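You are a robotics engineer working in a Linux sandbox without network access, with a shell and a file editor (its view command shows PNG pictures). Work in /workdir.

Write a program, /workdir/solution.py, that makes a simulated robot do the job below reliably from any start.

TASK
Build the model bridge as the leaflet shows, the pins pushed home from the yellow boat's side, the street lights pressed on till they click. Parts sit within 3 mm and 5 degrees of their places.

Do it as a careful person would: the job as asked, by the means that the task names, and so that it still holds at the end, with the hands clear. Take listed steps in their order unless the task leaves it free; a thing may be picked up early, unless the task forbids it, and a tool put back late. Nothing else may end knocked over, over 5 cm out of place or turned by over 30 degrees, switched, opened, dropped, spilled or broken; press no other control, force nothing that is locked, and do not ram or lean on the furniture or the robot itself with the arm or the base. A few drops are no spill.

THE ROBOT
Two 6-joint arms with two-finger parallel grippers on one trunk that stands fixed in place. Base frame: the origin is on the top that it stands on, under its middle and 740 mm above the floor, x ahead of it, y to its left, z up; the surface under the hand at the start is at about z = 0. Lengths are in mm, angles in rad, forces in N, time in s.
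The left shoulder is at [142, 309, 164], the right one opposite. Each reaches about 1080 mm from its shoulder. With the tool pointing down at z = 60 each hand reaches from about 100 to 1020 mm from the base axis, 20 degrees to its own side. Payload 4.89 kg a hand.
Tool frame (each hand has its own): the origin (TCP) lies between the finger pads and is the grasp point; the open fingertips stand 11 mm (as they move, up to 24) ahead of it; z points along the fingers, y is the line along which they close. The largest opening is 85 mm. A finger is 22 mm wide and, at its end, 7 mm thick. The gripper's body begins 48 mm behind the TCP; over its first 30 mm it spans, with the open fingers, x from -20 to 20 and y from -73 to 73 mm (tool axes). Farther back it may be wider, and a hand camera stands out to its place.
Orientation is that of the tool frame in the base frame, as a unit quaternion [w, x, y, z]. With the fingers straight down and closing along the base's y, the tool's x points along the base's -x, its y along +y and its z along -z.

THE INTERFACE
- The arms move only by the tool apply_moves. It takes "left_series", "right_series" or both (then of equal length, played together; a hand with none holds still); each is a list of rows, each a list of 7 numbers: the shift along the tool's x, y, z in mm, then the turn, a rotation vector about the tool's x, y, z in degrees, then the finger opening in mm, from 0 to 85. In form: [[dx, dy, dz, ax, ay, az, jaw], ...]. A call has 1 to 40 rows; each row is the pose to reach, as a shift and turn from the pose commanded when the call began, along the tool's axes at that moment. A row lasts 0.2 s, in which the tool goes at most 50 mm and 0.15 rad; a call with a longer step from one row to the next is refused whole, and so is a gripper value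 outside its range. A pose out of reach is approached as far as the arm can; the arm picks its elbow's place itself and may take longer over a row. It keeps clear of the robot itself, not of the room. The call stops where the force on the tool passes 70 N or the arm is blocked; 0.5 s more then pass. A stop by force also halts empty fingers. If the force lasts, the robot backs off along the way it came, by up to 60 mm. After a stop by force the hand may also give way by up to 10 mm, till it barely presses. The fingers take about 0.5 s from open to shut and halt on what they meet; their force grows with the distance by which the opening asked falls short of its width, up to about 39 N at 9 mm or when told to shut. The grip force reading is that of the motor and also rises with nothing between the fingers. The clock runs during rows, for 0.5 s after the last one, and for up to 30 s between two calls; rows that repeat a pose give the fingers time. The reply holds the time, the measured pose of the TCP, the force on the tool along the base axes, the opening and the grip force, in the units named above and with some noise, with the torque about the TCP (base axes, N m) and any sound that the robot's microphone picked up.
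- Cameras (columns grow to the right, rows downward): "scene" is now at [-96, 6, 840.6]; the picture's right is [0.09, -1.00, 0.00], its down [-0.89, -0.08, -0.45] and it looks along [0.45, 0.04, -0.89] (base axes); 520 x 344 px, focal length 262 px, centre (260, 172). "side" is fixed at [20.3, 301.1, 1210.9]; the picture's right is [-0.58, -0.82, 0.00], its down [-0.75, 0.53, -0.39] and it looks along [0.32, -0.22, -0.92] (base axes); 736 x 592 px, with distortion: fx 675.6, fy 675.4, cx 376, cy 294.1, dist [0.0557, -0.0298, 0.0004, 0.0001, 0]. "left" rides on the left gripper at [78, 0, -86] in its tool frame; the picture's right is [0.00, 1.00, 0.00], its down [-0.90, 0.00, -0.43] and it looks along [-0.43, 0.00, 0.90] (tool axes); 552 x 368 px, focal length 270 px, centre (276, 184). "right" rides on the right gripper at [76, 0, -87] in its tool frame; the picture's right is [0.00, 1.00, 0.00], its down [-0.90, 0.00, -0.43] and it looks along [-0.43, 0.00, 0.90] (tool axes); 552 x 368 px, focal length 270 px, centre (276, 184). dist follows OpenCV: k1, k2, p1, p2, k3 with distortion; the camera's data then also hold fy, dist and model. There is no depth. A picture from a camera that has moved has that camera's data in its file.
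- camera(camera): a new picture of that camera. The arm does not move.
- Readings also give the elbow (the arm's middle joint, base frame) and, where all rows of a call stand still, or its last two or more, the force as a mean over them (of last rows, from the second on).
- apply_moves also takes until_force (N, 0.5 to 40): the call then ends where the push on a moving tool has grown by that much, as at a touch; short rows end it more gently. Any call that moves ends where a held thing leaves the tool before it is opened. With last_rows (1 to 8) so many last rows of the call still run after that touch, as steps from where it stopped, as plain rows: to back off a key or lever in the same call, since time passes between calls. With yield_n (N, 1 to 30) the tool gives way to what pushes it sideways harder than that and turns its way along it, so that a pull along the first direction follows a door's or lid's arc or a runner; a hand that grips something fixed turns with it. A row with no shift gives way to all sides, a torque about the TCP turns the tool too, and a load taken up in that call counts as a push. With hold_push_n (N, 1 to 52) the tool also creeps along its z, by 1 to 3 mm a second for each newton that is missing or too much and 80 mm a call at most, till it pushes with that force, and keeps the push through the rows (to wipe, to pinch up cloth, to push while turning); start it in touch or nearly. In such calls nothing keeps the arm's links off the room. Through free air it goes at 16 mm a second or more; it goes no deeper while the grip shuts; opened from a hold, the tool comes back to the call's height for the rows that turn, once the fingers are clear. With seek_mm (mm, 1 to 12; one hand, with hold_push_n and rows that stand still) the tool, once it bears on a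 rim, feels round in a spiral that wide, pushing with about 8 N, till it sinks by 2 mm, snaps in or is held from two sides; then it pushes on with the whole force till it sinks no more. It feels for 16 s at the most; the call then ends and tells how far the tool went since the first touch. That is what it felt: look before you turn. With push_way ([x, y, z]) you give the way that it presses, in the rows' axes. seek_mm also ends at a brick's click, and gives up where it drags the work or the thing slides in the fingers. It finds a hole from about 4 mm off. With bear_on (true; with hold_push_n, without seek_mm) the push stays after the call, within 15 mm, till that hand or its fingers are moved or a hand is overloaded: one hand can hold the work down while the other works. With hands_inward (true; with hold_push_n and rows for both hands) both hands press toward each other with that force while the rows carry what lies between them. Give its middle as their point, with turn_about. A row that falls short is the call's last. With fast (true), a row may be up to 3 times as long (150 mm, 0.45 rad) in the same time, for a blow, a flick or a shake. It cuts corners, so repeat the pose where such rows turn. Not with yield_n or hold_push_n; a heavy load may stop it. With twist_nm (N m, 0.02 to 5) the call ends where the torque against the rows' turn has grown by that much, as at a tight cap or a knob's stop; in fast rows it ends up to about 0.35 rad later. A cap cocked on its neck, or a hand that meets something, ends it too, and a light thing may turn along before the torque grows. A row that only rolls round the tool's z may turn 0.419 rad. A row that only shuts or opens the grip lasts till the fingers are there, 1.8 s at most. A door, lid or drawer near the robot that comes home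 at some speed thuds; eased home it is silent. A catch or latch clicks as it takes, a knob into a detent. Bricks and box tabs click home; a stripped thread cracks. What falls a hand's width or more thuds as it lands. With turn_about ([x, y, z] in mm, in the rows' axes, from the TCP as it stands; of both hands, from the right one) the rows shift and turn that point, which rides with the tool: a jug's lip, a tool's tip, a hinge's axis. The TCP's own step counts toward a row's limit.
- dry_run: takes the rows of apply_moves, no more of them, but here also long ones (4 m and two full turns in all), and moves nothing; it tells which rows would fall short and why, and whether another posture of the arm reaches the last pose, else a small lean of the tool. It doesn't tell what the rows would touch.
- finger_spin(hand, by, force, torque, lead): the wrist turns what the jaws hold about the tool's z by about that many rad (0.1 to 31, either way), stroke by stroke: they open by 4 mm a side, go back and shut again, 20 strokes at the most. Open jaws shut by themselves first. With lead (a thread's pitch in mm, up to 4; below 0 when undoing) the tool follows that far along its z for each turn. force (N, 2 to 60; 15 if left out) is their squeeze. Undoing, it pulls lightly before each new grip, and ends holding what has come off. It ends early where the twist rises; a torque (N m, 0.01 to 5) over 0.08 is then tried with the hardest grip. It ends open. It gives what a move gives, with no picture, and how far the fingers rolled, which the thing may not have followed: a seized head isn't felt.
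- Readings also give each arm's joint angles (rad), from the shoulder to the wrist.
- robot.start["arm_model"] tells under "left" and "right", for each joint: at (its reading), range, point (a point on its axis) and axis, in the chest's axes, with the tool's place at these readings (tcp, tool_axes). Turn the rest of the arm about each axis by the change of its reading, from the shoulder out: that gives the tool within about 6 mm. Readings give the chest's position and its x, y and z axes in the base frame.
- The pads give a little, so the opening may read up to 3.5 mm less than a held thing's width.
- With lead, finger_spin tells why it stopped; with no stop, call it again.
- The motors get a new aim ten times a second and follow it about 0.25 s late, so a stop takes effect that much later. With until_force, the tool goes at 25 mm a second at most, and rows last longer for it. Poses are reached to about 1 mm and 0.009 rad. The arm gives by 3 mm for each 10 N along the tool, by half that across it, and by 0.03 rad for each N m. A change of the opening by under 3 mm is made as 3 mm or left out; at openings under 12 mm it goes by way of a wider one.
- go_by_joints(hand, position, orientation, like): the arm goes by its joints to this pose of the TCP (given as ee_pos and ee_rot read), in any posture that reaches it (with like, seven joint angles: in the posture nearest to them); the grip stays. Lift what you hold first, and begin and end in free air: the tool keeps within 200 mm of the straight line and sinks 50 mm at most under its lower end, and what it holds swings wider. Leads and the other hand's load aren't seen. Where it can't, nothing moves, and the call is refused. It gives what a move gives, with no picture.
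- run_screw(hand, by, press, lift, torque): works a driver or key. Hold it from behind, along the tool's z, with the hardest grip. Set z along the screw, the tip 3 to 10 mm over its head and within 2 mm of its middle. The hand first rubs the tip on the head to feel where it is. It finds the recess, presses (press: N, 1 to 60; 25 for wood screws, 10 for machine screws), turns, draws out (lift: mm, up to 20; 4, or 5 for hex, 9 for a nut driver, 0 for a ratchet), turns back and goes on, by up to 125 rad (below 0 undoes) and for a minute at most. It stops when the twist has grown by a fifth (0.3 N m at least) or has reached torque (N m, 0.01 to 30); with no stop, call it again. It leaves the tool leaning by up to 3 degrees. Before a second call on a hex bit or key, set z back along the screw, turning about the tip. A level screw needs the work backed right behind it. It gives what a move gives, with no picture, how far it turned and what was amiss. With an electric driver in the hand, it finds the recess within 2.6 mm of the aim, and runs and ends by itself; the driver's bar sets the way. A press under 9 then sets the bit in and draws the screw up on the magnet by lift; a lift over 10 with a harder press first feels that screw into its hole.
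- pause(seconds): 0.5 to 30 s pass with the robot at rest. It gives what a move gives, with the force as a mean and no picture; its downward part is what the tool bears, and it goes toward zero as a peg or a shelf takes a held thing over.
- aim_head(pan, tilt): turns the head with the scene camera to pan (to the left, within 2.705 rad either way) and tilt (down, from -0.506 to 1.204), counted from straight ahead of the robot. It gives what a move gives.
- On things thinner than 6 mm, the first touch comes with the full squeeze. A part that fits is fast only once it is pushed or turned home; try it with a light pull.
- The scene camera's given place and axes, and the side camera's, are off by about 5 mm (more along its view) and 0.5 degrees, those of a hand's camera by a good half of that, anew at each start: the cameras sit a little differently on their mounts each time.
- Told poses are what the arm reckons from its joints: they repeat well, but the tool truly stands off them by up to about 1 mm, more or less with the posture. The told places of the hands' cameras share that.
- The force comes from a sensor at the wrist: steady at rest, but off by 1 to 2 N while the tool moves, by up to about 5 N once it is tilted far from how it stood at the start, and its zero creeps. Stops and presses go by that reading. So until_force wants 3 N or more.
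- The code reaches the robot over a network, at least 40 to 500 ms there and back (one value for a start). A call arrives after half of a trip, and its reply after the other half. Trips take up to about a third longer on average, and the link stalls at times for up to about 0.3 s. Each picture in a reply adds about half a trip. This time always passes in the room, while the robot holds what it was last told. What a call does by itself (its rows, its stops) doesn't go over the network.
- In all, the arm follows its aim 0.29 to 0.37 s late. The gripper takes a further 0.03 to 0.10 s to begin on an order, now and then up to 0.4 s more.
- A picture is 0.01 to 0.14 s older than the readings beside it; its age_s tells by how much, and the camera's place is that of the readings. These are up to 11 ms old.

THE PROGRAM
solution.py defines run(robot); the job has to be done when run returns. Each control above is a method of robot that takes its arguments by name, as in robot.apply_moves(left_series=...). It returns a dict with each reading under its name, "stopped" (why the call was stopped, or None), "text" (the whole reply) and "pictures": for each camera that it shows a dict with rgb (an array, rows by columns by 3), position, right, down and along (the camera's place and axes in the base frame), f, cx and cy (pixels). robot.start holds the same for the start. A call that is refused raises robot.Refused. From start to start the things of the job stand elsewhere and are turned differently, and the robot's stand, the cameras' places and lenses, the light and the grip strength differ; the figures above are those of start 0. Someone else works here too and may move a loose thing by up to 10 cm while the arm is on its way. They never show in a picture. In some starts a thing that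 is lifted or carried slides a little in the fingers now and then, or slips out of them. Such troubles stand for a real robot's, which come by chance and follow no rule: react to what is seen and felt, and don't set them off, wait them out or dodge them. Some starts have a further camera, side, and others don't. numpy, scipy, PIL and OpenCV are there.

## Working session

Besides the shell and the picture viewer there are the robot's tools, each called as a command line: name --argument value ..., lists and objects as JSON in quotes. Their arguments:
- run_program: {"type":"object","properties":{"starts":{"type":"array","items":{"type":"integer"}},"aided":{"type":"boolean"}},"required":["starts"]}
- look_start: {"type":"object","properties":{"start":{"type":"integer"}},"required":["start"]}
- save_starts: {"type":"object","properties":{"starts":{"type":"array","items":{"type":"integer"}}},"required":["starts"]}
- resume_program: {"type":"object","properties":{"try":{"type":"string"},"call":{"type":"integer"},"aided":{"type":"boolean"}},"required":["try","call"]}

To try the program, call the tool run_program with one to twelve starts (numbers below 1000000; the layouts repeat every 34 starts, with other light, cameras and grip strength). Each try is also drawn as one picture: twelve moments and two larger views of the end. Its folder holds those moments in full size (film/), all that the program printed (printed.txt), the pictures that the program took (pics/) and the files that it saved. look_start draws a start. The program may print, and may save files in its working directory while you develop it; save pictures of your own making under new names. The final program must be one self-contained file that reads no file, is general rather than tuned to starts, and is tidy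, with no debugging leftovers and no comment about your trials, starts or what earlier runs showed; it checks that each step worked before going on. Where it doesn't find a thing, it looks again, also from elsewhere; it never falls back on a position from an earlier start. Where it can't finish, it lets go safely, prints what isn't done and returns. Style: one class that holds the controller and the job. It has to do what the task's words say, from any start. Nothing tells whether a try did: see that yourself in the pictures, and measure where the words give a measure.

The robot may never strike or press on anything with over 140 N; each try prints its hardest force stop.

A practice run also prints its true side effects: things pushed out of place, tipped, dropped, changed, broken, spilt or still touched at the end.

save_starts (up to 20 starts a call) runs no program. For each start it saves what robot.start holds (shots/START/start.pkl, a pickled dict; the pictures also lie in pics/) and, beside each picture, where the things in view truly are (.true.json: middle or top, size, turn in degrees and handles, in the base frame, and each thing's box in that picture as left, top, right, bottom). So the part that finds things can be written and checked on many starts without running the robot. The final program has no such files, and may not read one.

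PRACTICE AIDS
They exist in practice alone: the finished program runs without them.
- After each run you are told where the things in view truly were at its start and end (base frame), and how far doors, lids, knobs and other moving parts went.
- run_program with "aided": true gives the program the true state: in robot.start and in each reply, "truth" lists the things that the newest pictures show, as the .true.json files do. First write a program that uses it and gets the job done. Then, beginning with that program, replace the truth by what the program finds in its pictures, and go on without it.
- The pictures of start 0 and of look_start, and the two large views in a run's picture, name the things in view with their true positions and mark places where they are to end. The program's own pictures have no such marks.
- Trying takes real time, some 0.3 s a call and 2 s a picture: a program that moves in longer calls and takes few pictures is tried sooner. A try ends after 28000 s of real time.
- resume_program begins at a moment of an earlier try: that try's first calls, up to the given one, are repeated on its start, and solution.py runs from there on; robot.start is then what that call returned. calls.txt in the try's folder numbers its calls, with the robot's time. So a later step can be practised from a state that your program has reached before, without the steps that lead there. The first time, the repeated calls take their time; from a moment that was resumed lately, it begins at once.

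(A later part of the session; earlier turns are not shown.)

run_program --starts '[1020,1021,1022,1023,1024,1025,1026,1027,1017,1018,1019,1011]'

```text
start 1020: the program ran to its end; ended at 1397 s after 619 calls; force stops 0; side effects: none; picture: runs/035_start1020/film.png
truly, at the start (base frame, mm): grey pier middle [172.0, 295.0, 24.0], turned -173.0 degrees; grey pier middle [357.0, 526.0, 24.0], turned -116.0 degrees; black road deck middle [453.0, 53.0, 9.0], turned -94.0 degrees; red truss middle [495.0, 338.0, 52.0], turned -92.0 degrees; red truss middle [447.0, 340.0, 52.0], turned -92.0 degrees; yellow-headed pin middle [157.0, -112.0, 7.0], turned 54.0 degrees; yellow-headed pin middle [404.0, -292.0, 7.0], turned -163.0 degrees; yellow-headed pin middle [329.0, -450.0, 7.0], turned -136.0 degrees; white cross brace middle [135.0, -220.0, 9.0], turned -120.0 degrees; white cross brace middle [495.0, -334.0, 9.0], turned 12.0 degrees; white cross brace middle [619.0, -453.0, 9.0], turned 155.0 degrees; black ramp middle [450.0, -166.0, 22.0], turned -105.0 degrees; black ramp middle [625.0, -274.0, 22.0], turned -10.0 degrees; green street light middle [358.0, 345.0, 44.0], turned 75.0 degrees; green street light middle [294.0, 319.0, 44.0], turned 50.0 degrees; green street light middle [447.0, -461.0, 44.0], turned 72.0 degrees
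truly, at the end (base frame, mm): grey pier middle [315.0, -80.0, 40.0], turned 90.0 degrees; grey pier middle [316.0, 110.0, 40.0], turned -90.0 degrees; black road deck middle [316.0, 15.0, 51.0], turned -90.0 degrees; red truss middle [286.0, 15.0, 80.0], turned 90.0 degrees; red truss middle [345.0, 15.0, 80.0], turned 90.0 degrees; yellow-headed pin middle [308.0, -31.0, 51.0], turned -90.0 degrees; yellow-headed pin middle [308.0, 15.0, 51.0], turned -90.0 degrees; yellow-headed pin middle [308.0, 61.0, 51.0], turned -90.0 degrees; white cross brace middle [316.0, 15.0, 123.0], turned -90.0 degrees; white cross brace middle [316.0, -53.0, 123.0], turned 90.0 degrees; white cross brace middle [316.0, 82.0, 123.0], turned 90.0 degrees; black ramp middle [315.0, -147.0, 38.0], turned -90.0 degrees; black ramp middle [316.0, 176.0, 38.0], turned 90.0 degrees; green street light middle [373.0, 187.0, 60.0], turned -171.0 degrees; green street light middle [259.0, 187.0, 60.0], turned 158.0 degrees; green street light middle [258.0, -157.0, 60.0], turned -4.0 degrees
Setback: the truss slipped out of the fingers.
The bridge is built.

start 1021: the program ran to its end; ended at 1496 s after 724 calls; force stops 0; side effects: none; picture: runs/035_start1021/film.png
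truly, at the start (base frame, mm): grey pier middle [234.0, 607.0, 24.0], turned -20.0 degrees; grey pier middle [202.0, 438.0, 24.0], turned 165.0 degrees; black road deck middle [478.0, 159.0, 9.0], turned -107.0 degrees; red truss middle [470.0, 426.0, 52.0], turned -90.0 degrees; red truss middle [422.0, 426.0, 52.0], turned -90.0 degrees; yellow-headed pin middle [572.0, -206.0, 7.0], turned -174.0 degrees; yellow-headed pin middle [339.0, -406.0, 7.0], turned 125.0 degrees; yellow-headed pin middle [502.0, -375.0, 7.0], turned 152.0 degrees; white cross brace middle [442.0, -157.0, 9.0], turned -93.0 degrees; white cross brace middle [191.0, -187.0, 9.0], turned 91.0 degrees; white cross brace middle [421.0, -209.0, 9.0], turned 99.0 degrees; black ramp middle [437.0, -80.0, 22.0], turned 92.0 degrees; black ramp middle [528.0, -76.0, 22.0], turned -101.0 degrees; green street light middle [153.0, 532.0, 44.0], turned 76.0 degrees; green street light middle [344.0, 428.0, 44.0], turned 72.0 degrees; green street light middle [417.0, -319.0, 44.0], turned 114.0 degrees
truly, at the end (base frame, mm): grey pier middle [318.0, 210.0, 40.0], turned -91.0 degrees; grey pier middle [316.0, 20.0, 40.0], turned 89.0 degrees; black road deck middle [318.0, 115.0, 51.0], turned 89.0 degrees; red truss middle [287.0, 116.0, 80.0], turned 89.0 degrees; red truss middle [347.0, 115.0, 80.0], turned 89.0 degrees; yellow-headed pin middle [309.0, 69.0, 51.0], turned 89.0 degrees; yellow-headed pin middle [310.0, 161.0, 51.0], turned 89.0 degrees; yellow-headed pin middle [310.0, 115.0, 51.0], turned -91.0 degrees; white cross brace middle [318.0, 183.0, 123.0], turned -91.0 degrees; white cross brace middle [317.0, 47.0, 123.0], turned 89.0 degrees; white cross brace middle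 [317.0, 115.0, 123.0], turned 89.0 degrees; black ramp middle [319.0, 276.0, 38.0], turned 90.0 degrees; black ramp middle [316.0, -46.0, 38.0], turned -90.0 degrees; green street light middle [262.0, 288.0, 60.0], turned 100.0 degrees; green street light middle [376.0, 287.0, 60.0], turned -159.0 degrees; green street light middle [373.0, -57.0, 60.0], turned 24.0 degrees
Setback: the pier slipped out of the fingers.
Setback: the truss slipped out of the fingers.
Setback: the pin slipped out of the fingers.
Setback: the pin slipped out of the fingers.
The bridge is built.

start 1022: the program ran to its end; ended at 1141 s after 593 calls; force stops 0; side effects: none; picture: runs/035_start1022/film.png
truly, at the start (base frame, mm): grey pier middle [83.0, 114.0, 24.0], turned -94.0 degrees; grey pier middle [590.0, 284.0, 24.0], turned -7.0 degrees; black road deck middle [444.0, -13.0, 9.0], turned -95.0 degrees; red truss middle [479.0, 319.0, 52.0], turned -101.0 degrees; red truss middle [431.0, 328.0, 52.0], turned -101.0 degrees; yellow-headed pin middle [520.0, -479.0, 7.0], turned -134.0 degrees; yellow-headed pin middle [185.0, -448.0, 7.0], turned 47.0 degrees; yellow-headed pin middle [108.0, -215.0, 7.0], turned -46.0 degrees; white cross brace middle [597.0, -377.0, 9.0], turned 89.0 degrees; white cross brace middle [439.0, -349.0, 9.0], turned -127.0 degrees; white cross brace middle [251.0, -551.0, 9.0], turned -72.0 degrees; black ramp middle [461.0, -219.0, 22.0], turned 61.0 degrees; black ramp middle [581.0, -298.0, 22.0], turned 170.0 degrees; green street light middle [288.0, 245.0, 44.0], turned 89.0 degrees; green street light middle [240.0, 292.0, 44.0], turned 87.0 degrees; green street light middle [415.0, -430.0, 44.0],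 turned 96.0 degrees
truly, at the end (base frame, mm): grey pier middle [315.0, 60.0, 40.0], turned -90.0 degrees; grey pier middle [314.0, -130.0, 40.0], turned -90.0 degrees; black road deck middle [315.0, -35.0, 51.0], turned -90.0 degrees; red truss middle [285.0, -35.0, 80.0], turned 90.0 degrees; red truss middle [344.0, -35.0, 80.0], turned 90.0 degrees; yellow-headed pin middle [307.0, -81.0, 51.0], turned -90.0 degrees; yellow-headed pin middle [308.0, 11.0, 51.0], turned -90.0 degrees; yellow-headed pin middle [307.0, -35.0, 51.0], turned -90.0 degrees; white cross brace middle [314.0, -103.0, 123.0], turned 89.0 degrees; white cross brace middle [315.0, -34.0, 123.0], turned -91.0 degrees; white cross brace middle [315.0, 33.0, 123.0], turned -91.0 degrees; black ramp middle [314.0, -196.0, 38.0], turned -90.0 degrees; black ramp middle [315.0, 126.0, 38.0], turned 90.0 degrees; green street light middle [258.0, 137.0, 60.0], turned -165.0 degrees; green street light middle [372.0, 137.0, 60.0], turned -154.0 degrees; green street light middle [371.0, -207.0, 60.0], turned -8.0 degrees
The bridge is built.

start 1023: the program ran to its end; ended at 1349 s after 602 calls; force stops 0; side effects: none; picture: runs/035_start1023/film.png
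truly, at the start (base frame, mm): grey pier middle [620.0, 444.0, 24.0], turned 174.0 degrees; grey pier middle [228.0, 459.0, 24.0], turned 51.0 degrees; black road deck middle [469.0, 167.0, 9.0], turned -89.0 degrees; red truss middle [475.0, 436.0, 52.0], turned -86.0 degrees; red truss middle [427.0, 432.0, 52.0], turned -86.0 degrees; yellow-headed pin middle [155.0, -190.0, 7.0], turned 118.0 degrees; yellow-headed pin middle [488.0, -401.0, 7.0], turned 152.0 degrees; yellow-headed pin middle [390.0, -393.0, 7.0], turned -173.0 degrees; white cross brace middle [130.0, -118.0, 9.0], turned 65.0 degrees; white cross brace middle [382.0, -229.0, 9.0], turned -14.0 degrees; white cross brace middle [608.0, -138.0, 9.0], turned -90.0 degrees; black ramp middle [475.0, -15.0, 22.0], turned -19.0 degrees; black ramp middle [536.0, -242.0, 22.0], turned 78.0 degrees; green street light middle [352.0, 472.0, 44.0], turned 115.0 degrees; green street light middle [298.0, 544.0, 44.0], turned 67.0 degrees; green street light middle [461.0, -244.0, 44.0], turned 85.0 degrees
truly, at the end (base frame, mm): grey pier middle [315.0, 210.0, 40.0], turned 90.0 degrees; grey pier middle [315.0, 21.0, 40.0], turned -90.0 degrees; black road deck middle [315.0, 116.0, 51.0], turned -90.0 degrees; red truss middle [285.0, 116.0, 80.0], turned 90.0 degrees; red truss middle [344.0, 116.0, 80.0], turned 90.0 degrees; yellow-headed pin middle [307.0, 116.0, 51.0], turned -90.0 degrees; yellow-headed pin middle [307.0, 70.0, 51.0], turned -90.0 degrees; yellow-headed pin middle [307.0, 162.0, 51.0], turned -90.0 degrees; white cross brace middle [315.0, 48.0, 123.0], turned -90.0 degrees; white cross brace middle [315.0, 116.0, 123.0], turned -90.0 degrees; white cross brace middle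 [315.0, 183.0, 123.0], turned -90.0 degrees; black ramp middle [314.0, -45.0, 38.0], turned -90.0 degrees; black ramp middle [315.0, 278.0, 38.0], turned 90.0 degrees; green street light middle [372.0, 287.0, 60.0], turned 176.0 degrees; green street light middle [258.0, 287.0, 60.0], turned 121.0 degrees; green street light middle [371.0, -57.0, 60.0], turned -10.0 degrees
Setback: the fingers met something on their way to the brace.
The bridge is built.

start 1024: the program ran to its end; ended at 1191 s after 560 calls; force stops 0; side effects: none; picture: runs/035_start1024/film.png
truly, at the start (base frame, mm): grey pier middle [394.0, 404.0, 24.0], turned -8.0 degrees; grey pier middle [171.0, 574.0, 24.0], turned 2.0 degrees; black road deck middle [462.0, 158.0, 9.0], turned -93.0 degrees; red truss middle [511.0, 477.0, 52.0], turned -97.0 degrees; red truss middle [463.0, 483.0, 52.0], turned -97.0 degrees; yellow-headed pin middle [332.0, -336.0, 7.0], turned 76.0 degrees; yellow-headed pin middle [103.0, 9.0, 7.0], turned 47.0 degrees; yellow-headed pin middle [554.0, -382.0, 7.0], turned 137.0 degrees; white cross brace middle [206.0, -199.0, 9.0], turned -125.0 degrees; white cross brace middle [506.0, -174.0, 9.0], turned -8.0 degrees; white cross brace middle [455.0, -411.0, 9.0], turned -2.0 degrees; black ramp middle [451.0, -106.0, 22.0], turned -92.0 degrees; black ramp middle [539.0, 113.0, 22.0], turned 97.0 degrees; green street light middle [396.0, 567.0, 44.0], turned 99.0 degrees; green street light middle [248.0, 407.0, 44.0], turned 75.0 degrees; green street light middle [439.0, -250.0, 44.0], turned 55.0 degrees
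truly, at the end (base frame, mm): grey pier middle [315.0, 210.0, 40.0], turned 90.0 degrees; grey pier middle [316.0, 21.0, 40.0], turned -90.0 degrees; black road deck middle [316.0, 115.0, 51.0], turned -90.0 degrees; red truss middle [286.0, 116.0, 80.0], turned 90.0 degrees; red truss middle [345.0, 116.0, 80.0], turned 90.0 degrees; yellow-headed pin middle [308.0, 161.0, 51.0], turned -90.0 degrees; yellow-headed pin middle [308.0, 70.0, 51.0], turned -90.0 degrees; yellow-headed pin middle [308.0, 115.0, 51.0], turned -90.0 degrees; white cross brace middle [316.0, 48.0, 123.0], turned -90.0 degrees; white cross brace middle [316.0, 116.0, 123.0], turned -90.0 degrees; white cross brace middle [315.0, 183.0, 123.0], turned 90.0 degrees; black ramp middle [315.0, -46.0, 38.0], turned -90.0 degrees; black ramp middle [315.0, 276.0, 38.0], turned 90.0 degrees; green street light middle [372.0, 287.0, 60.0], turned -172.0 degrees; green street light middle [258.0, 287.0, 60.0], turned 154.0 degrees; green street light middle [258.0, -57.0, 60.0], turned -47.0 degrees
The bridge is built.

start 1025: the program ran to its end; ended at 1432 s after 670 calls; force stops 0; side effects: none; picture: runs/035_start1025/film.png
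truly, at the start (base frame, mm): grey pier middle [271.0, 235.0, 24.0], turned 67.0 degrees; grey pier middle [407.0, 323.0, 24.0], turned 177.0 degrees; black road deck middle [493.0, 24.0, 9.0], turned -94.0 degrees; red truss middle [513.0, 287.0, 52.0], turned -88.0 degrees; red truss middle [465.0, 285.0, 52.0], turned -88.0 degrees; yellow-headed pin middle [463.0, -338.0, 7.0], turned -37.0 degrees; yellow-headed pin middle [290.0, -533.0, 7.0], turned -97.0 degrees; yellow-headed pin middle [180.0, -326.0, 7.0], turned 129.0 degrees; white cross brace middle [583.0, -304.0, 9.0], turned 35.0 degrees; white cross brace middle [557.0, -562.0, 9.0], turned 166.0 degrees; white cross brace middle [664.0, -321.0, 9.0], turned -13.0 degrees; black ramp middle [449.0, -219.0, 22.0], turned -90.0 degrees; black ramp middle [533.0, -156.0, 22.0], turned -92.0 degrees; green street light middle [227.0, 364.0, 44.0], turned 97.0 degrees; green street light middle [311.0, 367.0, 44.0], turned 67.0 degrees; green street light middle [416.0, -493.0, 44.0], turned 92.0 degrees
truly, at the end (base frame, mm): grey pier middle [315.0, 60.0, 40.0], turned 90.0 degrees; grey pier middle [315.0, -130.0, 40.0], turned 90.0 degrees; black road deck middle [315.0, -35.0, 51.0], turned -90.0 degrees; red truss middle [285.0, -35.0, 80.0], turned -90.0 degrees; red truss middle [345.0, -35.0, 80.0], turned -90.0 degrees; yellow-headed pin middle [308.0, -35.0, 51.0], turned -90.0 degrees; yellow-headed pin middle [307.0, 11.0, 51.0], turned -90.0 degrees; yellow-headed pin middle [308.0, -81.0, 51.0], turned -90.0 degrees; white cross brace middle [315.0, -103.0, 123.0], turned 90.0 degrees; white cross brace middle [315.0, 32.0, 123.0], turned -90.0 degrees; white cross brace middle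 [315.0, -35.0, 123.0], turned -90.0 degrees; black ramp middle [315.0, -197.0, 38.0], turned -90.0 degrees; black ramp middle [315.0, 126.0, 38.0], turned 90.0 degrees; green street light middle [372.0, 137.0, 60.0], turned -169.0 degrees; green street light middle [258.0, 137.0, 60.0], turned 164.0 degrees; green street light middle [372.0, -207.0, 60.0], turned 123.0 degrees
Setback: the truss slipped out of the fingers.
Setback: the truss slipped out of the fingers.
The bridge is built.

start 1026: the program ran to its end; ended at 1194 s after 603 calls; force stops 0; side effects: none; picture: runs/035_start1026/film.png
truly, at the start (base frame, mm): grey pier middle [115.0, 259.0, 24.0], turned -144.0 degrees; grey pier middle [249.0, 447.0, 24.0], turned 178.0 degrees; black road deck middle [456.0, 153.0, 9.0], turned -86.0 degrees; red truss middle [474.0, 443.0, 52.0], turned -92.0 degrees; red truss middle [426.0, 445.0, 52.0], turned -92.0 degrees; yellow-headed pin middle [90.0, -100.0, 7.0], turned 71.0 degrees; yellow-headed pin middle [436.0, -242.0, 7.0], turned 157.0 degrees; yellow-headed pin middle [128.0, -193.0, 7.0], turned 151.0 degrees; white cross brace middle [535.0, 13.0, 9.0], turned 152.0 degrees; white cross brace middle [669.0, -284.0, 9.0], turned -36.0 degrees; white cross brace middle [551.0, -248.0, 9.0], turned -133.0 degrees; black ramp middle [438.0, -40.0, 22.0], turned -97.0 degrees; black ramp middle [511.0, -114.0, 22.0], turned 90.0 degrees; green street light middle [161.0, 499.0, 44.0], turned 112.0 degrees; green street light middle [337.0, 575.0, 44.0], turned 67.0 degrees; green street light middle [342.0, -359.0, 44.0], turned 108.0 degrees
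truly, at the end (base frame, mm): grey pier middle [315.0, 19.0, 40.0], turned 90.0 degrees; grey pier middle [315.0, 209.0, 40.0], turned 90.0 degrees; black road deck middle [316.0, 114.0, 51.0], turned -90.0 degrees; red truss middle [286.0, 114.0, 80.0], turned 90.0 degrees; red truss middle [345.0, 114.0, 80.0], turned 90.0 degrees; yellow-headed pin middle [308.0, 68.0, 51.0], turned -90.0 degrees; yellow-headed pin middle [308.0, 160.0, 51.0], turned -90.0 degrees; yellow-headed pin middle [308.0, 114.0, 51.0], turned -90.0 degrees; white cross brace middle [316.0, 114.0, 123.0], turned -90.0 degrees; white cross brace middle [315.0, 182.0, 123.0], turned -90.0 degrees; white cross brace middle [316.0, 47.0, 123.0], turned -90.0 degrees; black ramp middle [315.0, 276.0, 38.0], turned 90.0 degrees; black ramp middle [315.0, -47.0, 38.0], turned -90.0 degrees; green street light middle [258.0, 287.0, 60.0], turned 125.0 degrees; green street light middle [372.0, 287.0, 60.0], turned 133.0 degrees; green street light middle [258.0, -57.0, 60.0], turned 7.0 degrees
The bridge is built.

start 1027: the program ran to its end; ended at 1422 s after 629 calls; force stops 0; side effects: none; picture: runs/035_start1027/film.png
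truly, at the start (base frame, mm): grey pier middle [641.0, 441.0, 24.0], turned 22.0 degrees; grey pier middle [186.0, 454.0, 24.0], turned -164.0 degrees; black road deck middle [444.0, 144.0, 9.0], turned -92.0 degrees; red truss middle [500.0, 486.0, 52.0], turned -100.0 degrees; red truss middle [453.0, 495.0, 52.0], turned -100.0 degrees; yellow-headed pin middle [526.0, -77.0, 7.0], turned -151.0 degrees; yellow-headed pin middle [450.0, -248.0, 7.0], turned -175.0 degrees; yellow-headed pin middle [150.0, -290.0, 7.0], turned 49.0 degrees; white cross brace middle [518.0, 148.0, 9.0], turned 167.0 degrees; white cross brace middle [169.0, -173.0, 9.0], turned -138.0 degrees; white cross brace middle [387.0, -239.0, 9.0], turned -165.0 degrees; black ramp middle [436.0, -78.0, 22.0], turned -96.0 degrees; black ramp middle [605.0, -219.0, 22.0], turned 60.0 degrees; green street light middle [296.0, 544.0, 44.0], turned 104.0 degrees; green street light middle [252.0, 430.0, 44.0], turned 97.0 degrees; green street light middle [372.0, -330.0, 44.0], turned 86.0 degrees
truly, at the end (base frame, mm): grey pier middle [316.0, 210.0, 40.0], turned 90.0 degrees; grey pier middle [316.0, 20.0, 40.0], turned 90.0 degrees; black road deck middle [316.0, 115.0, 51.0], turned -90.0 degrees; red truss middle [286.0, 114.0, 80.0], turned 90.0 degrees; red truss middle [346.0, 115.0, 80.0], turned 90.0 degrees; yellow-headed pin middle [308.0, 114.0, 51.0], turned -90.0 degrees; yellow-headed pin middle [308.0, 69.0, 51.0], turned -90.0 degrees; yellow-headed pin middle [308.0, 161.0, 51.0], turned -90.0 degrees; white cross brace middle [316.0, 114.0, 123.0], turned -90.0 degrees; white cross brace middle [316.0, 47.0, 123.0], turned -90.0 degrees; white cross brace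 middle [316.0, 182.0, 123.0], turned -90.0 degrees; black ramp middle [315.0, 276.0, 38.0], turned 90.0 degrees; black ramp middle [316.0, -47.0, 38.0], turned -90.0 degrees; green street light middle [372.0, 287.0, 60.0], turned -150.0 degrees; green street light middle [258.0, 287.0, 60.0], turned 170.0 degrees; green street light middle [258.0, -57.0, 60.0], turned -9.0 degrees
The bridge is built.

start 1017: the program ran to its end; ended at 1261 s after 591 calls; force stops 0; side effects: none; picture: runs/035_start1017/film.png
truly, at the start (base frame, mm): grey pier middle [235.0, 310.0, 24.0], turned -4.0 degrees; grey pier middle [677.0, 205.0, 24.0], turned -66.0 degrees; black road deck middle [529.0, -16.0, 9.0], turned 86.0 degrees; red truss middle [477.0, 243.0, 52.0], turned -93.0 degrees; red truss middle [429.0, 246.0, 52.0], turned -93.0 degrees; yellow-headed pin middle [180.0, -175.0, 7.0], turned -157.0 degrees; yellow-headed pin middle [500.0, -488.0, 7.0], turned -102.0 degrees; yellow-headed pin middle [193.0, -503.0, 7.0], turned 119.0 degrees; white cross brace middle [633.0, -354.0, 9.0], turned -93.0 degrees; white cross brace middle [425.0, -401.0, 9.0], turned -125.0 degrees; white cross brace middle [440.0, -614.0, 9.0], turned -163.0 degrees; black ramp middle [458.0, -214.0, 22.0], turned -82.0 degrees; black ramp middle [537.0, -240.0, 22.0], turned -92.0 degrees; green street light middle [287.0, 363.0, 44.0], turned 78.0 degrees; green street light middle [301.0, 267.0, 44.0], turned 122.0 degrees; green street light middle [346.0, -555.0, 44.0], turned 109.0 degrees
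truly, at the end (base frame, mm): grey pier middle [315.0, -179.0, 40.0], turned -90.0 degrees; grey pier middle [315.0, 10.0, 40.0], turned -90.0 degrees; black road deck middle [315.0, -84.0, 51.0], turned 90.0 degrees; red truss middle [345.0, -84.0, 80.0], turned -90.0 degrees; red truss middle [285.0, -84.0, 80.0], turned -90.0 degrees; yellow-headed pin middle [308.0, -84.0, 51.0], turned -90.0 degrees; yellow-headed pin middle [308.0, -130.0, 51.0], turned -90.0 degrees; yellow-headed pin middle [307.0, -39.0, 51.0], turned -90.0 degrees; white cross brace middle [315.0, -17.0, 123.0], turned -90.0 degrees; white cross brace middle [315.0, -152.0, 123.0], turned -90.0 degrees; white cross brace middle [315.0, -84.0, 123.0], turned -90.0 degrees; black ramp middle [315.0, -245.0, 38.0], turned -90.0 degrees; black ramp middle [315.0, 77.0, 38.0], turned 90.0 degrees; green street light middle [372.0, 87.0, 60.0], turned -158.0 degrees; green street light middle [258.0, 87.0, 60.0], turned -132.0 degrees; green street light middle [372.0, -257.0, 60.0], turned 23.0 degrees
Setback: the pin slipped out of the fingers.
The bridge is built.

start 1018: the program ran to its end; ended at 1241 s after 566 calls; force stops 0; side effects: none; picture: runs/035_start1018/film.png
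truly, at the start (base frame, mm): grey pier middle [167.0, 330.0, 24.0], turned -39.0 degrees; grey pier middle [357.0, 494.0, 24.0], turned 94.0 degrees; black road deck middle [491.0, 70.0, 9.0], turned 116.0 degrees; red truss middle [524.0, 347.0, 52.0], turned -80.0 degrees; red truss middle [477.0, 338.0, 52.0], turned -80.0 degrees; yellow-headed pin middle [101.0, -98.0, 7.0], turned -35.0 degrees; yellow-headed pin middle [568.0, -283.0, 7.0], turned -149.0 degrees; yellow-headed pin middle [440.0, -300.0, 7.0], turned 89.0 degrees; white cross brace middle [437.0, -247.0, 9.0], turned -63.0 degrees; white cross brace middle [414.0, -355.0, 9.0], turned -79.0 degrees; white cross brace middle [295.0, -463.0, 9.0], turned -118.0 degrees; black ramp middle [180.0, 106.0, 22.0], turned -104.0 degrees; black ramp middle [513.0, -119.0, 22.0], turned -43.0 degrees; green street light middle [265.0, 380.0, 44.0], turned 74.0 degrees; green street light middle [247.0, 330.0, 44.0], turned 99.0 degrees; green street light middle [449.0, -460.0, 44.0], turned 107.0 degrees
truly, at the end (base frame, mm): grey pier middle [315.0, -79.0, 40.0], turned -90.0 degrees; grey pier middle [315.0, 110.0, 40.0], turned 90.0 degrees; black road deck middle [316.0, 16.0, 51.0], turned 90.0 degrees; red truss middle [286.0, 16.0, 80.0], turned -90.0 degrees; red truss middle [345.0, 16.0, 80.0], turned -90.0 degrees; yellow-headed pin middle [308.0, -31.0, 51.0], turned -90.0 degrees; yellow-headed pin middle [308.0, 16.0, 51.0], turned -90.0 degrees; yellow-headed pin middle [308.0, 62.0, 51.0], turned -90.0 degrees; white cross brace middle [315.0, -52.0, 123.0], turned -90.0 degrees; white cross brace middle [315.0, 15.0, 123.0], turned -90.0 degrees; white cross brace middle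 [315.0, 83.0, 123.0], turned -90.0 degrees; black ramp middle [315.0, 177.0, 38.0], turned 90.0 degrees; black ramp middle [315.0, -145.0, 38.0], turned -90.0 degrees; green street light middle [372.0, 187.0, 60.0], turned 172.0 degrees; green street light middle [258.0, 187.0, 60.0], turned -166.0 degrees; green street light middle [258.0, -157.0, 60.0], turned 39.0 degrees
The bridge is built.

start 1019: the program ran to its end; ended at 1283 s after 591 calls; force stops 0; side effects: none; picture: runs/035_start1019/film.png
truly, at the start (base frame, mm): grey pier middle [342.0, 312.0, 24.0], turned -141.0 degrees; grey pier middle [174.0, 254.0, 24.0], turned 89.0 degrees; black road deck middle [485.0, 44.0, 9.0], turned -86.0 degrees; red truss middle [482.0, 339.0, 52.0], turned -78.0 degrees; red truss middle [435.0, 329.0, 52.0], turned -78.0 degrees; yellow-headed pin middle [149.0, -215.0, 7.0], turned -96.0 degrees; yellow-headed pin middle [535.0, -403.0, 7.0], turned 107.0 degrees; white cross brace middle [437.0, -263.0, 9.0], turned -102.0 degrees; white cross brace middle [516.0, -314.0, 9.0], turned -179.0 degrees; white cross brace middle [578.0, -290.0, 9.0], turned 144.0 degrees; black ramp middle [443.0, -142.0, 22.0], turned -89.0 degrees; black ramp middle [515.0, -176.0, 22.0], turned -89.0 degrees; green street light middle [176.0, 336.0, 44.0], turned 103.0 degrees; green street light middle [232.0, 408.0, 44.0], turned 72.0 degrees; green street light middle [374.0, -462.0, 44.0], turned 112.0 degrees; green street light middle [397.0, -390.0, 44.0], turned 63.0 degrees
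truly, at the end (base frame, mm): grey pier middle [315.0, 110.0, 40.0], turned -90.0 degrees; grey pier middle [315.0, -80.0, 40.0], turned 90.0 degrees; black road deck middle [315.0, 15.0, 51.0], turned -90.0 degrees; red truss middle [285.0, 16.0, 80.0], turned -90.0 degrees; red truss middle [345.0, 15.0, 80.0], turned -90.0 degrees; yellow-headed pin middle [308.0, -30.0, 51.0], turned -90.0 degrees; yellow-headed pin middle [308.0, 62.0, 51.0], turned -90.0 degrees; yellow-headed pin middle [307.0, 16.0, 51.0], turned -90.0 degrees; white cross brace middle [315.0, -52.0, 123.0], turned -90.0 degrees; white cross brace middle [315.0, 83.0, 123.0], turned -90.0 degrees; white cross brace middle [315.0, 16.0, 123.0], turned 90.0 degrees; black ramp middle [315.0, 176.0, 38.0], turned 90.0 degrees; black ramp middle [315.0, -146.0, 38.0], turned -90.0 degrees; green street light middle [258.0, 187.0, 60.0], turned -166.0 degrees; green street light middle [372.0, 187.0, 60.0], turned 174.0 degrees; green street light middle [258.0, -157.0, 60.0], turned 33.0 degrees
Setback: the ramp slipped out of the fingers.
The bridge is built.

start 1011: the program ran to its end; ended at 1182 s after 591 calls; force stops 0; side effects: none; picture: runs/035_start1011/film.png
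truly, at the start (base frame, mm): grey pier middle [79.0, 233.0, 24.0], turned 149.0 degrees; grey pier middle [268.0, 626.0, 24.0], turned 99.0 degrees; black road deck middle [489.0, 165.0, 9.0], turned -97.0 degrees; red truss middle [501.0, 435.0, 52.0], turned -90.0 degrees; red truss middle [453.0, 435.0, 52.0], turned -90.0 degrees; yellow-headed pin middle [321.0, -178.0, 13.0], turned -98.0 degrees; yellow-headed pin middle [268.0, -381.0, 7.0], turned -95.0 degrees; yellow-headed pin middle [413.0, -170.0, 7.0], turned -5.0 degrees; white cross brace middle [148.0, -238.0, 9.0], turned -20.0 degrees; white cross brace middle [612.0, -287.0, 9.0], turned -76.0 degrees; white cross brace middle [125.0, -39.0, 9.0], turned 167.0 degrees; black ramp middle [601.0, -198.0, 22.0], turned -39.0 degrees; black ramp middle [476.0, -42.0, 22.0], turned -53.0 degrees; green street light middle [167.0, 448.0, 44.0], turned 77.0 degrees; green street light middle [325.0, 483.0, 44.0], turned 70.0 degrees; green street light middle [446.0, -253.0, 44.0], turned 58.0 degrees
truly, at the end (base frame, mm): grey pier middle [315.0, 210.0, 40.0], turned -90.0 degrees; grey pier middle [316.0, 20.0, 40.0], turned 90.0 degrees; black road deck middle [316.0, 115.0, 51.0], turned -90.0 degrees; red truss middle [286.0, 115.0, 80.0], turned 90.0 degrees; red truss middle [345.0, 115.0, 80.0], turned 90.0 degrees; yellow-headed pin middle [308.0, 69.0, 51.0], turned -90.0 degrees; yellow-headed pin middle [308.0, 161.0, 51.0], turned -90.0 degrees; yellow-headed pin middle [308.0, 115.0, 51.0], turned -90.0 degrees; white cross brace middle [316.0, 115.0, 123.0], turned 90.0 degrees; white cross brace middle [316.0, 47.0, 123.0], turned -90.0 degrees; white cross brace middle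 [315.0, 183.0, 123.0], turned -90.0 degrees; black ramp middle [315.0, 277.0, 38.0], turned 90.0 degrees; black ramp middle [315.0, -46.0, 38.0], turned -90.0 degrees; green street light middle [258.0, 287.0, 60.0], turned 101.0 degrees; green street light middle [372.0, 287.0, 60.0], turned 179.0 degrees; green street light middle [372.0, -57.0, 60.0], turned -51.0 degrees
The bridge is built.
```

```bash
cd /workdir; cp -r src v/src_035; cp solution.py v/solution_035.py; ls runs/035_start1021 runs/035_start1021/film; ls runs/035_start1021/pics | tail -8; python - <<'E'
import cv2,glob,numpy as np
print(cv2.imread('runs/035_start1021/film.png').shape,[cv2.imread(f).shape for f in sorted(glob.glob('runs/035_start1021/film/*.png'))[-3:]])
E
cat runs/035_start1023/printed.txt; head -3 runs/035_start1023/calls.txt
```

```text
runs/035_start1021:
calls.txt
film
film.png
pics
printed.txt
solution.py

runs/035_start1021/film:
00_0s.png
01_43s.png
02_84s.png
03_133s.png
04_237s.png
05_339s.png
06_471s.png
07_687s.png
08_952s.png
09_1114s.png
10_1302s.png
11_1496s.png
768_right.json
768_right.png
770_right.json
770_right.png
772_right.json
772_right.png
776_right.json
776_right.png
(1000, 1280, 3) [(400, 640, 3), (400, 640, 3), (400, 640, 3)]
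Setback: the fingers met something on their way to the brace.
The bridge is built.
1 3.3 s apply_moves
2 4.9 s apply_moves
3 9.5 s apply_moves
```

View /workdir/runs/035_start1021/film.png

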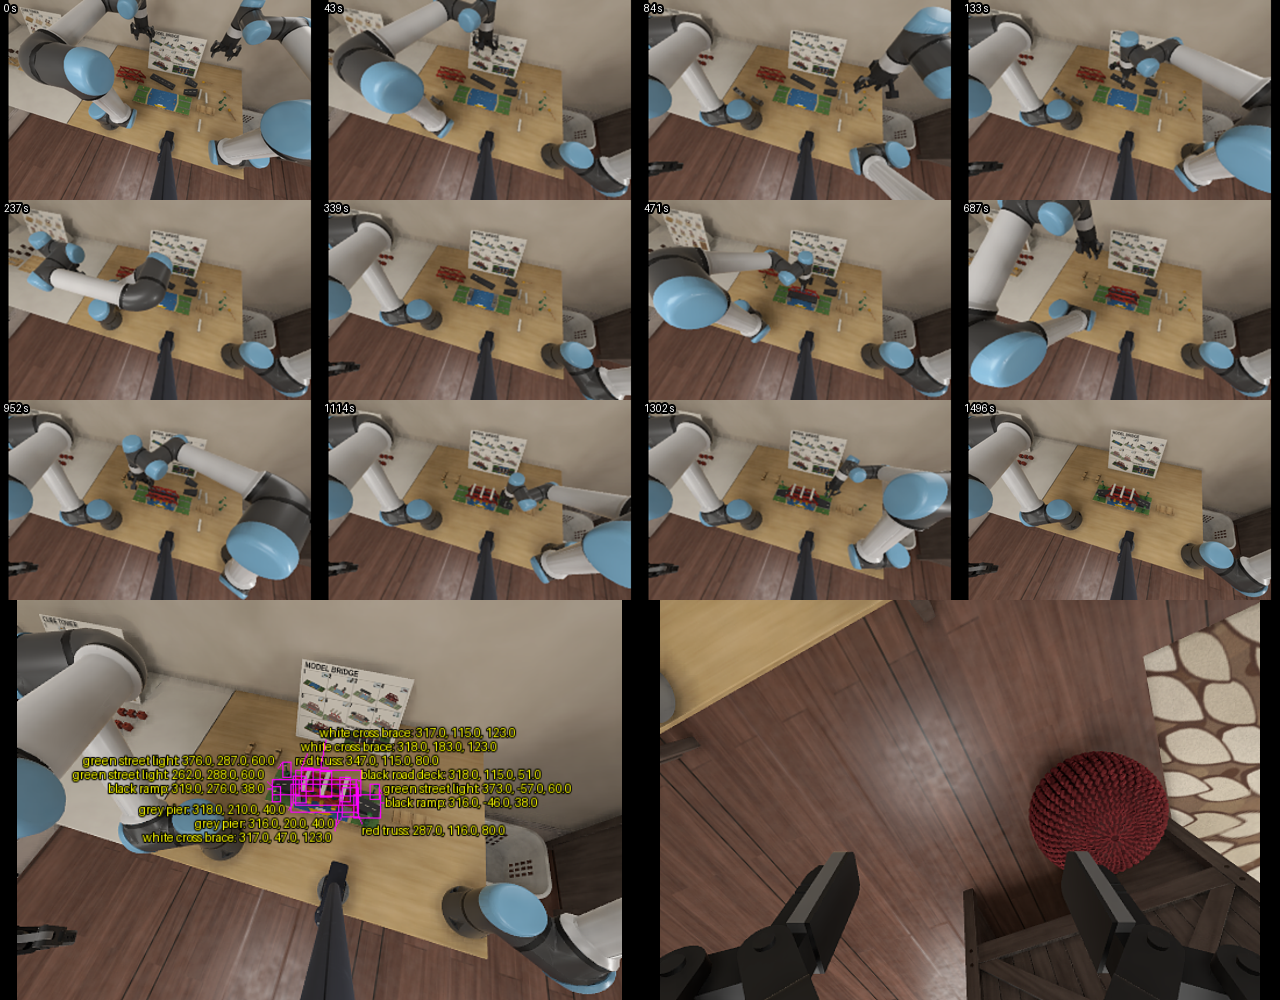

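```bash
cd /workdir && ls runs | tail -15 && cmp solution.py v/solution_035.py && wc solution.py && cat runs/035_start1023/printed.txt && ls runs/035_start1023/pics | tail -10 && ls runs/035_start1023/film
```

```text
034_start131
034_start132
034_start151
035_start1011
035_start1017
035_start1018
035_start1019
035_start1020
035_start1021
035_start1022
035_start1023
035_start1024
035_start1025
035_start1026
035_start1027
  1811  12300 100721 solution.py
Setback: the fingers met something on their way to the brace.
The bridge is built.
644_right.json
644_right.png
647_right.json
647_right.png
649_right.json
649_right.png
651_right.json
651_right.png
654_right.json
654_right.png
00_0s.png
01_47s.png
02_90s.png
03_141s.png
04_242s.png
05_342s.png
06_427s.png
07_591s.png
08_819s.png
09_1022s.png
10_1197s.png
11_1349s.png
```

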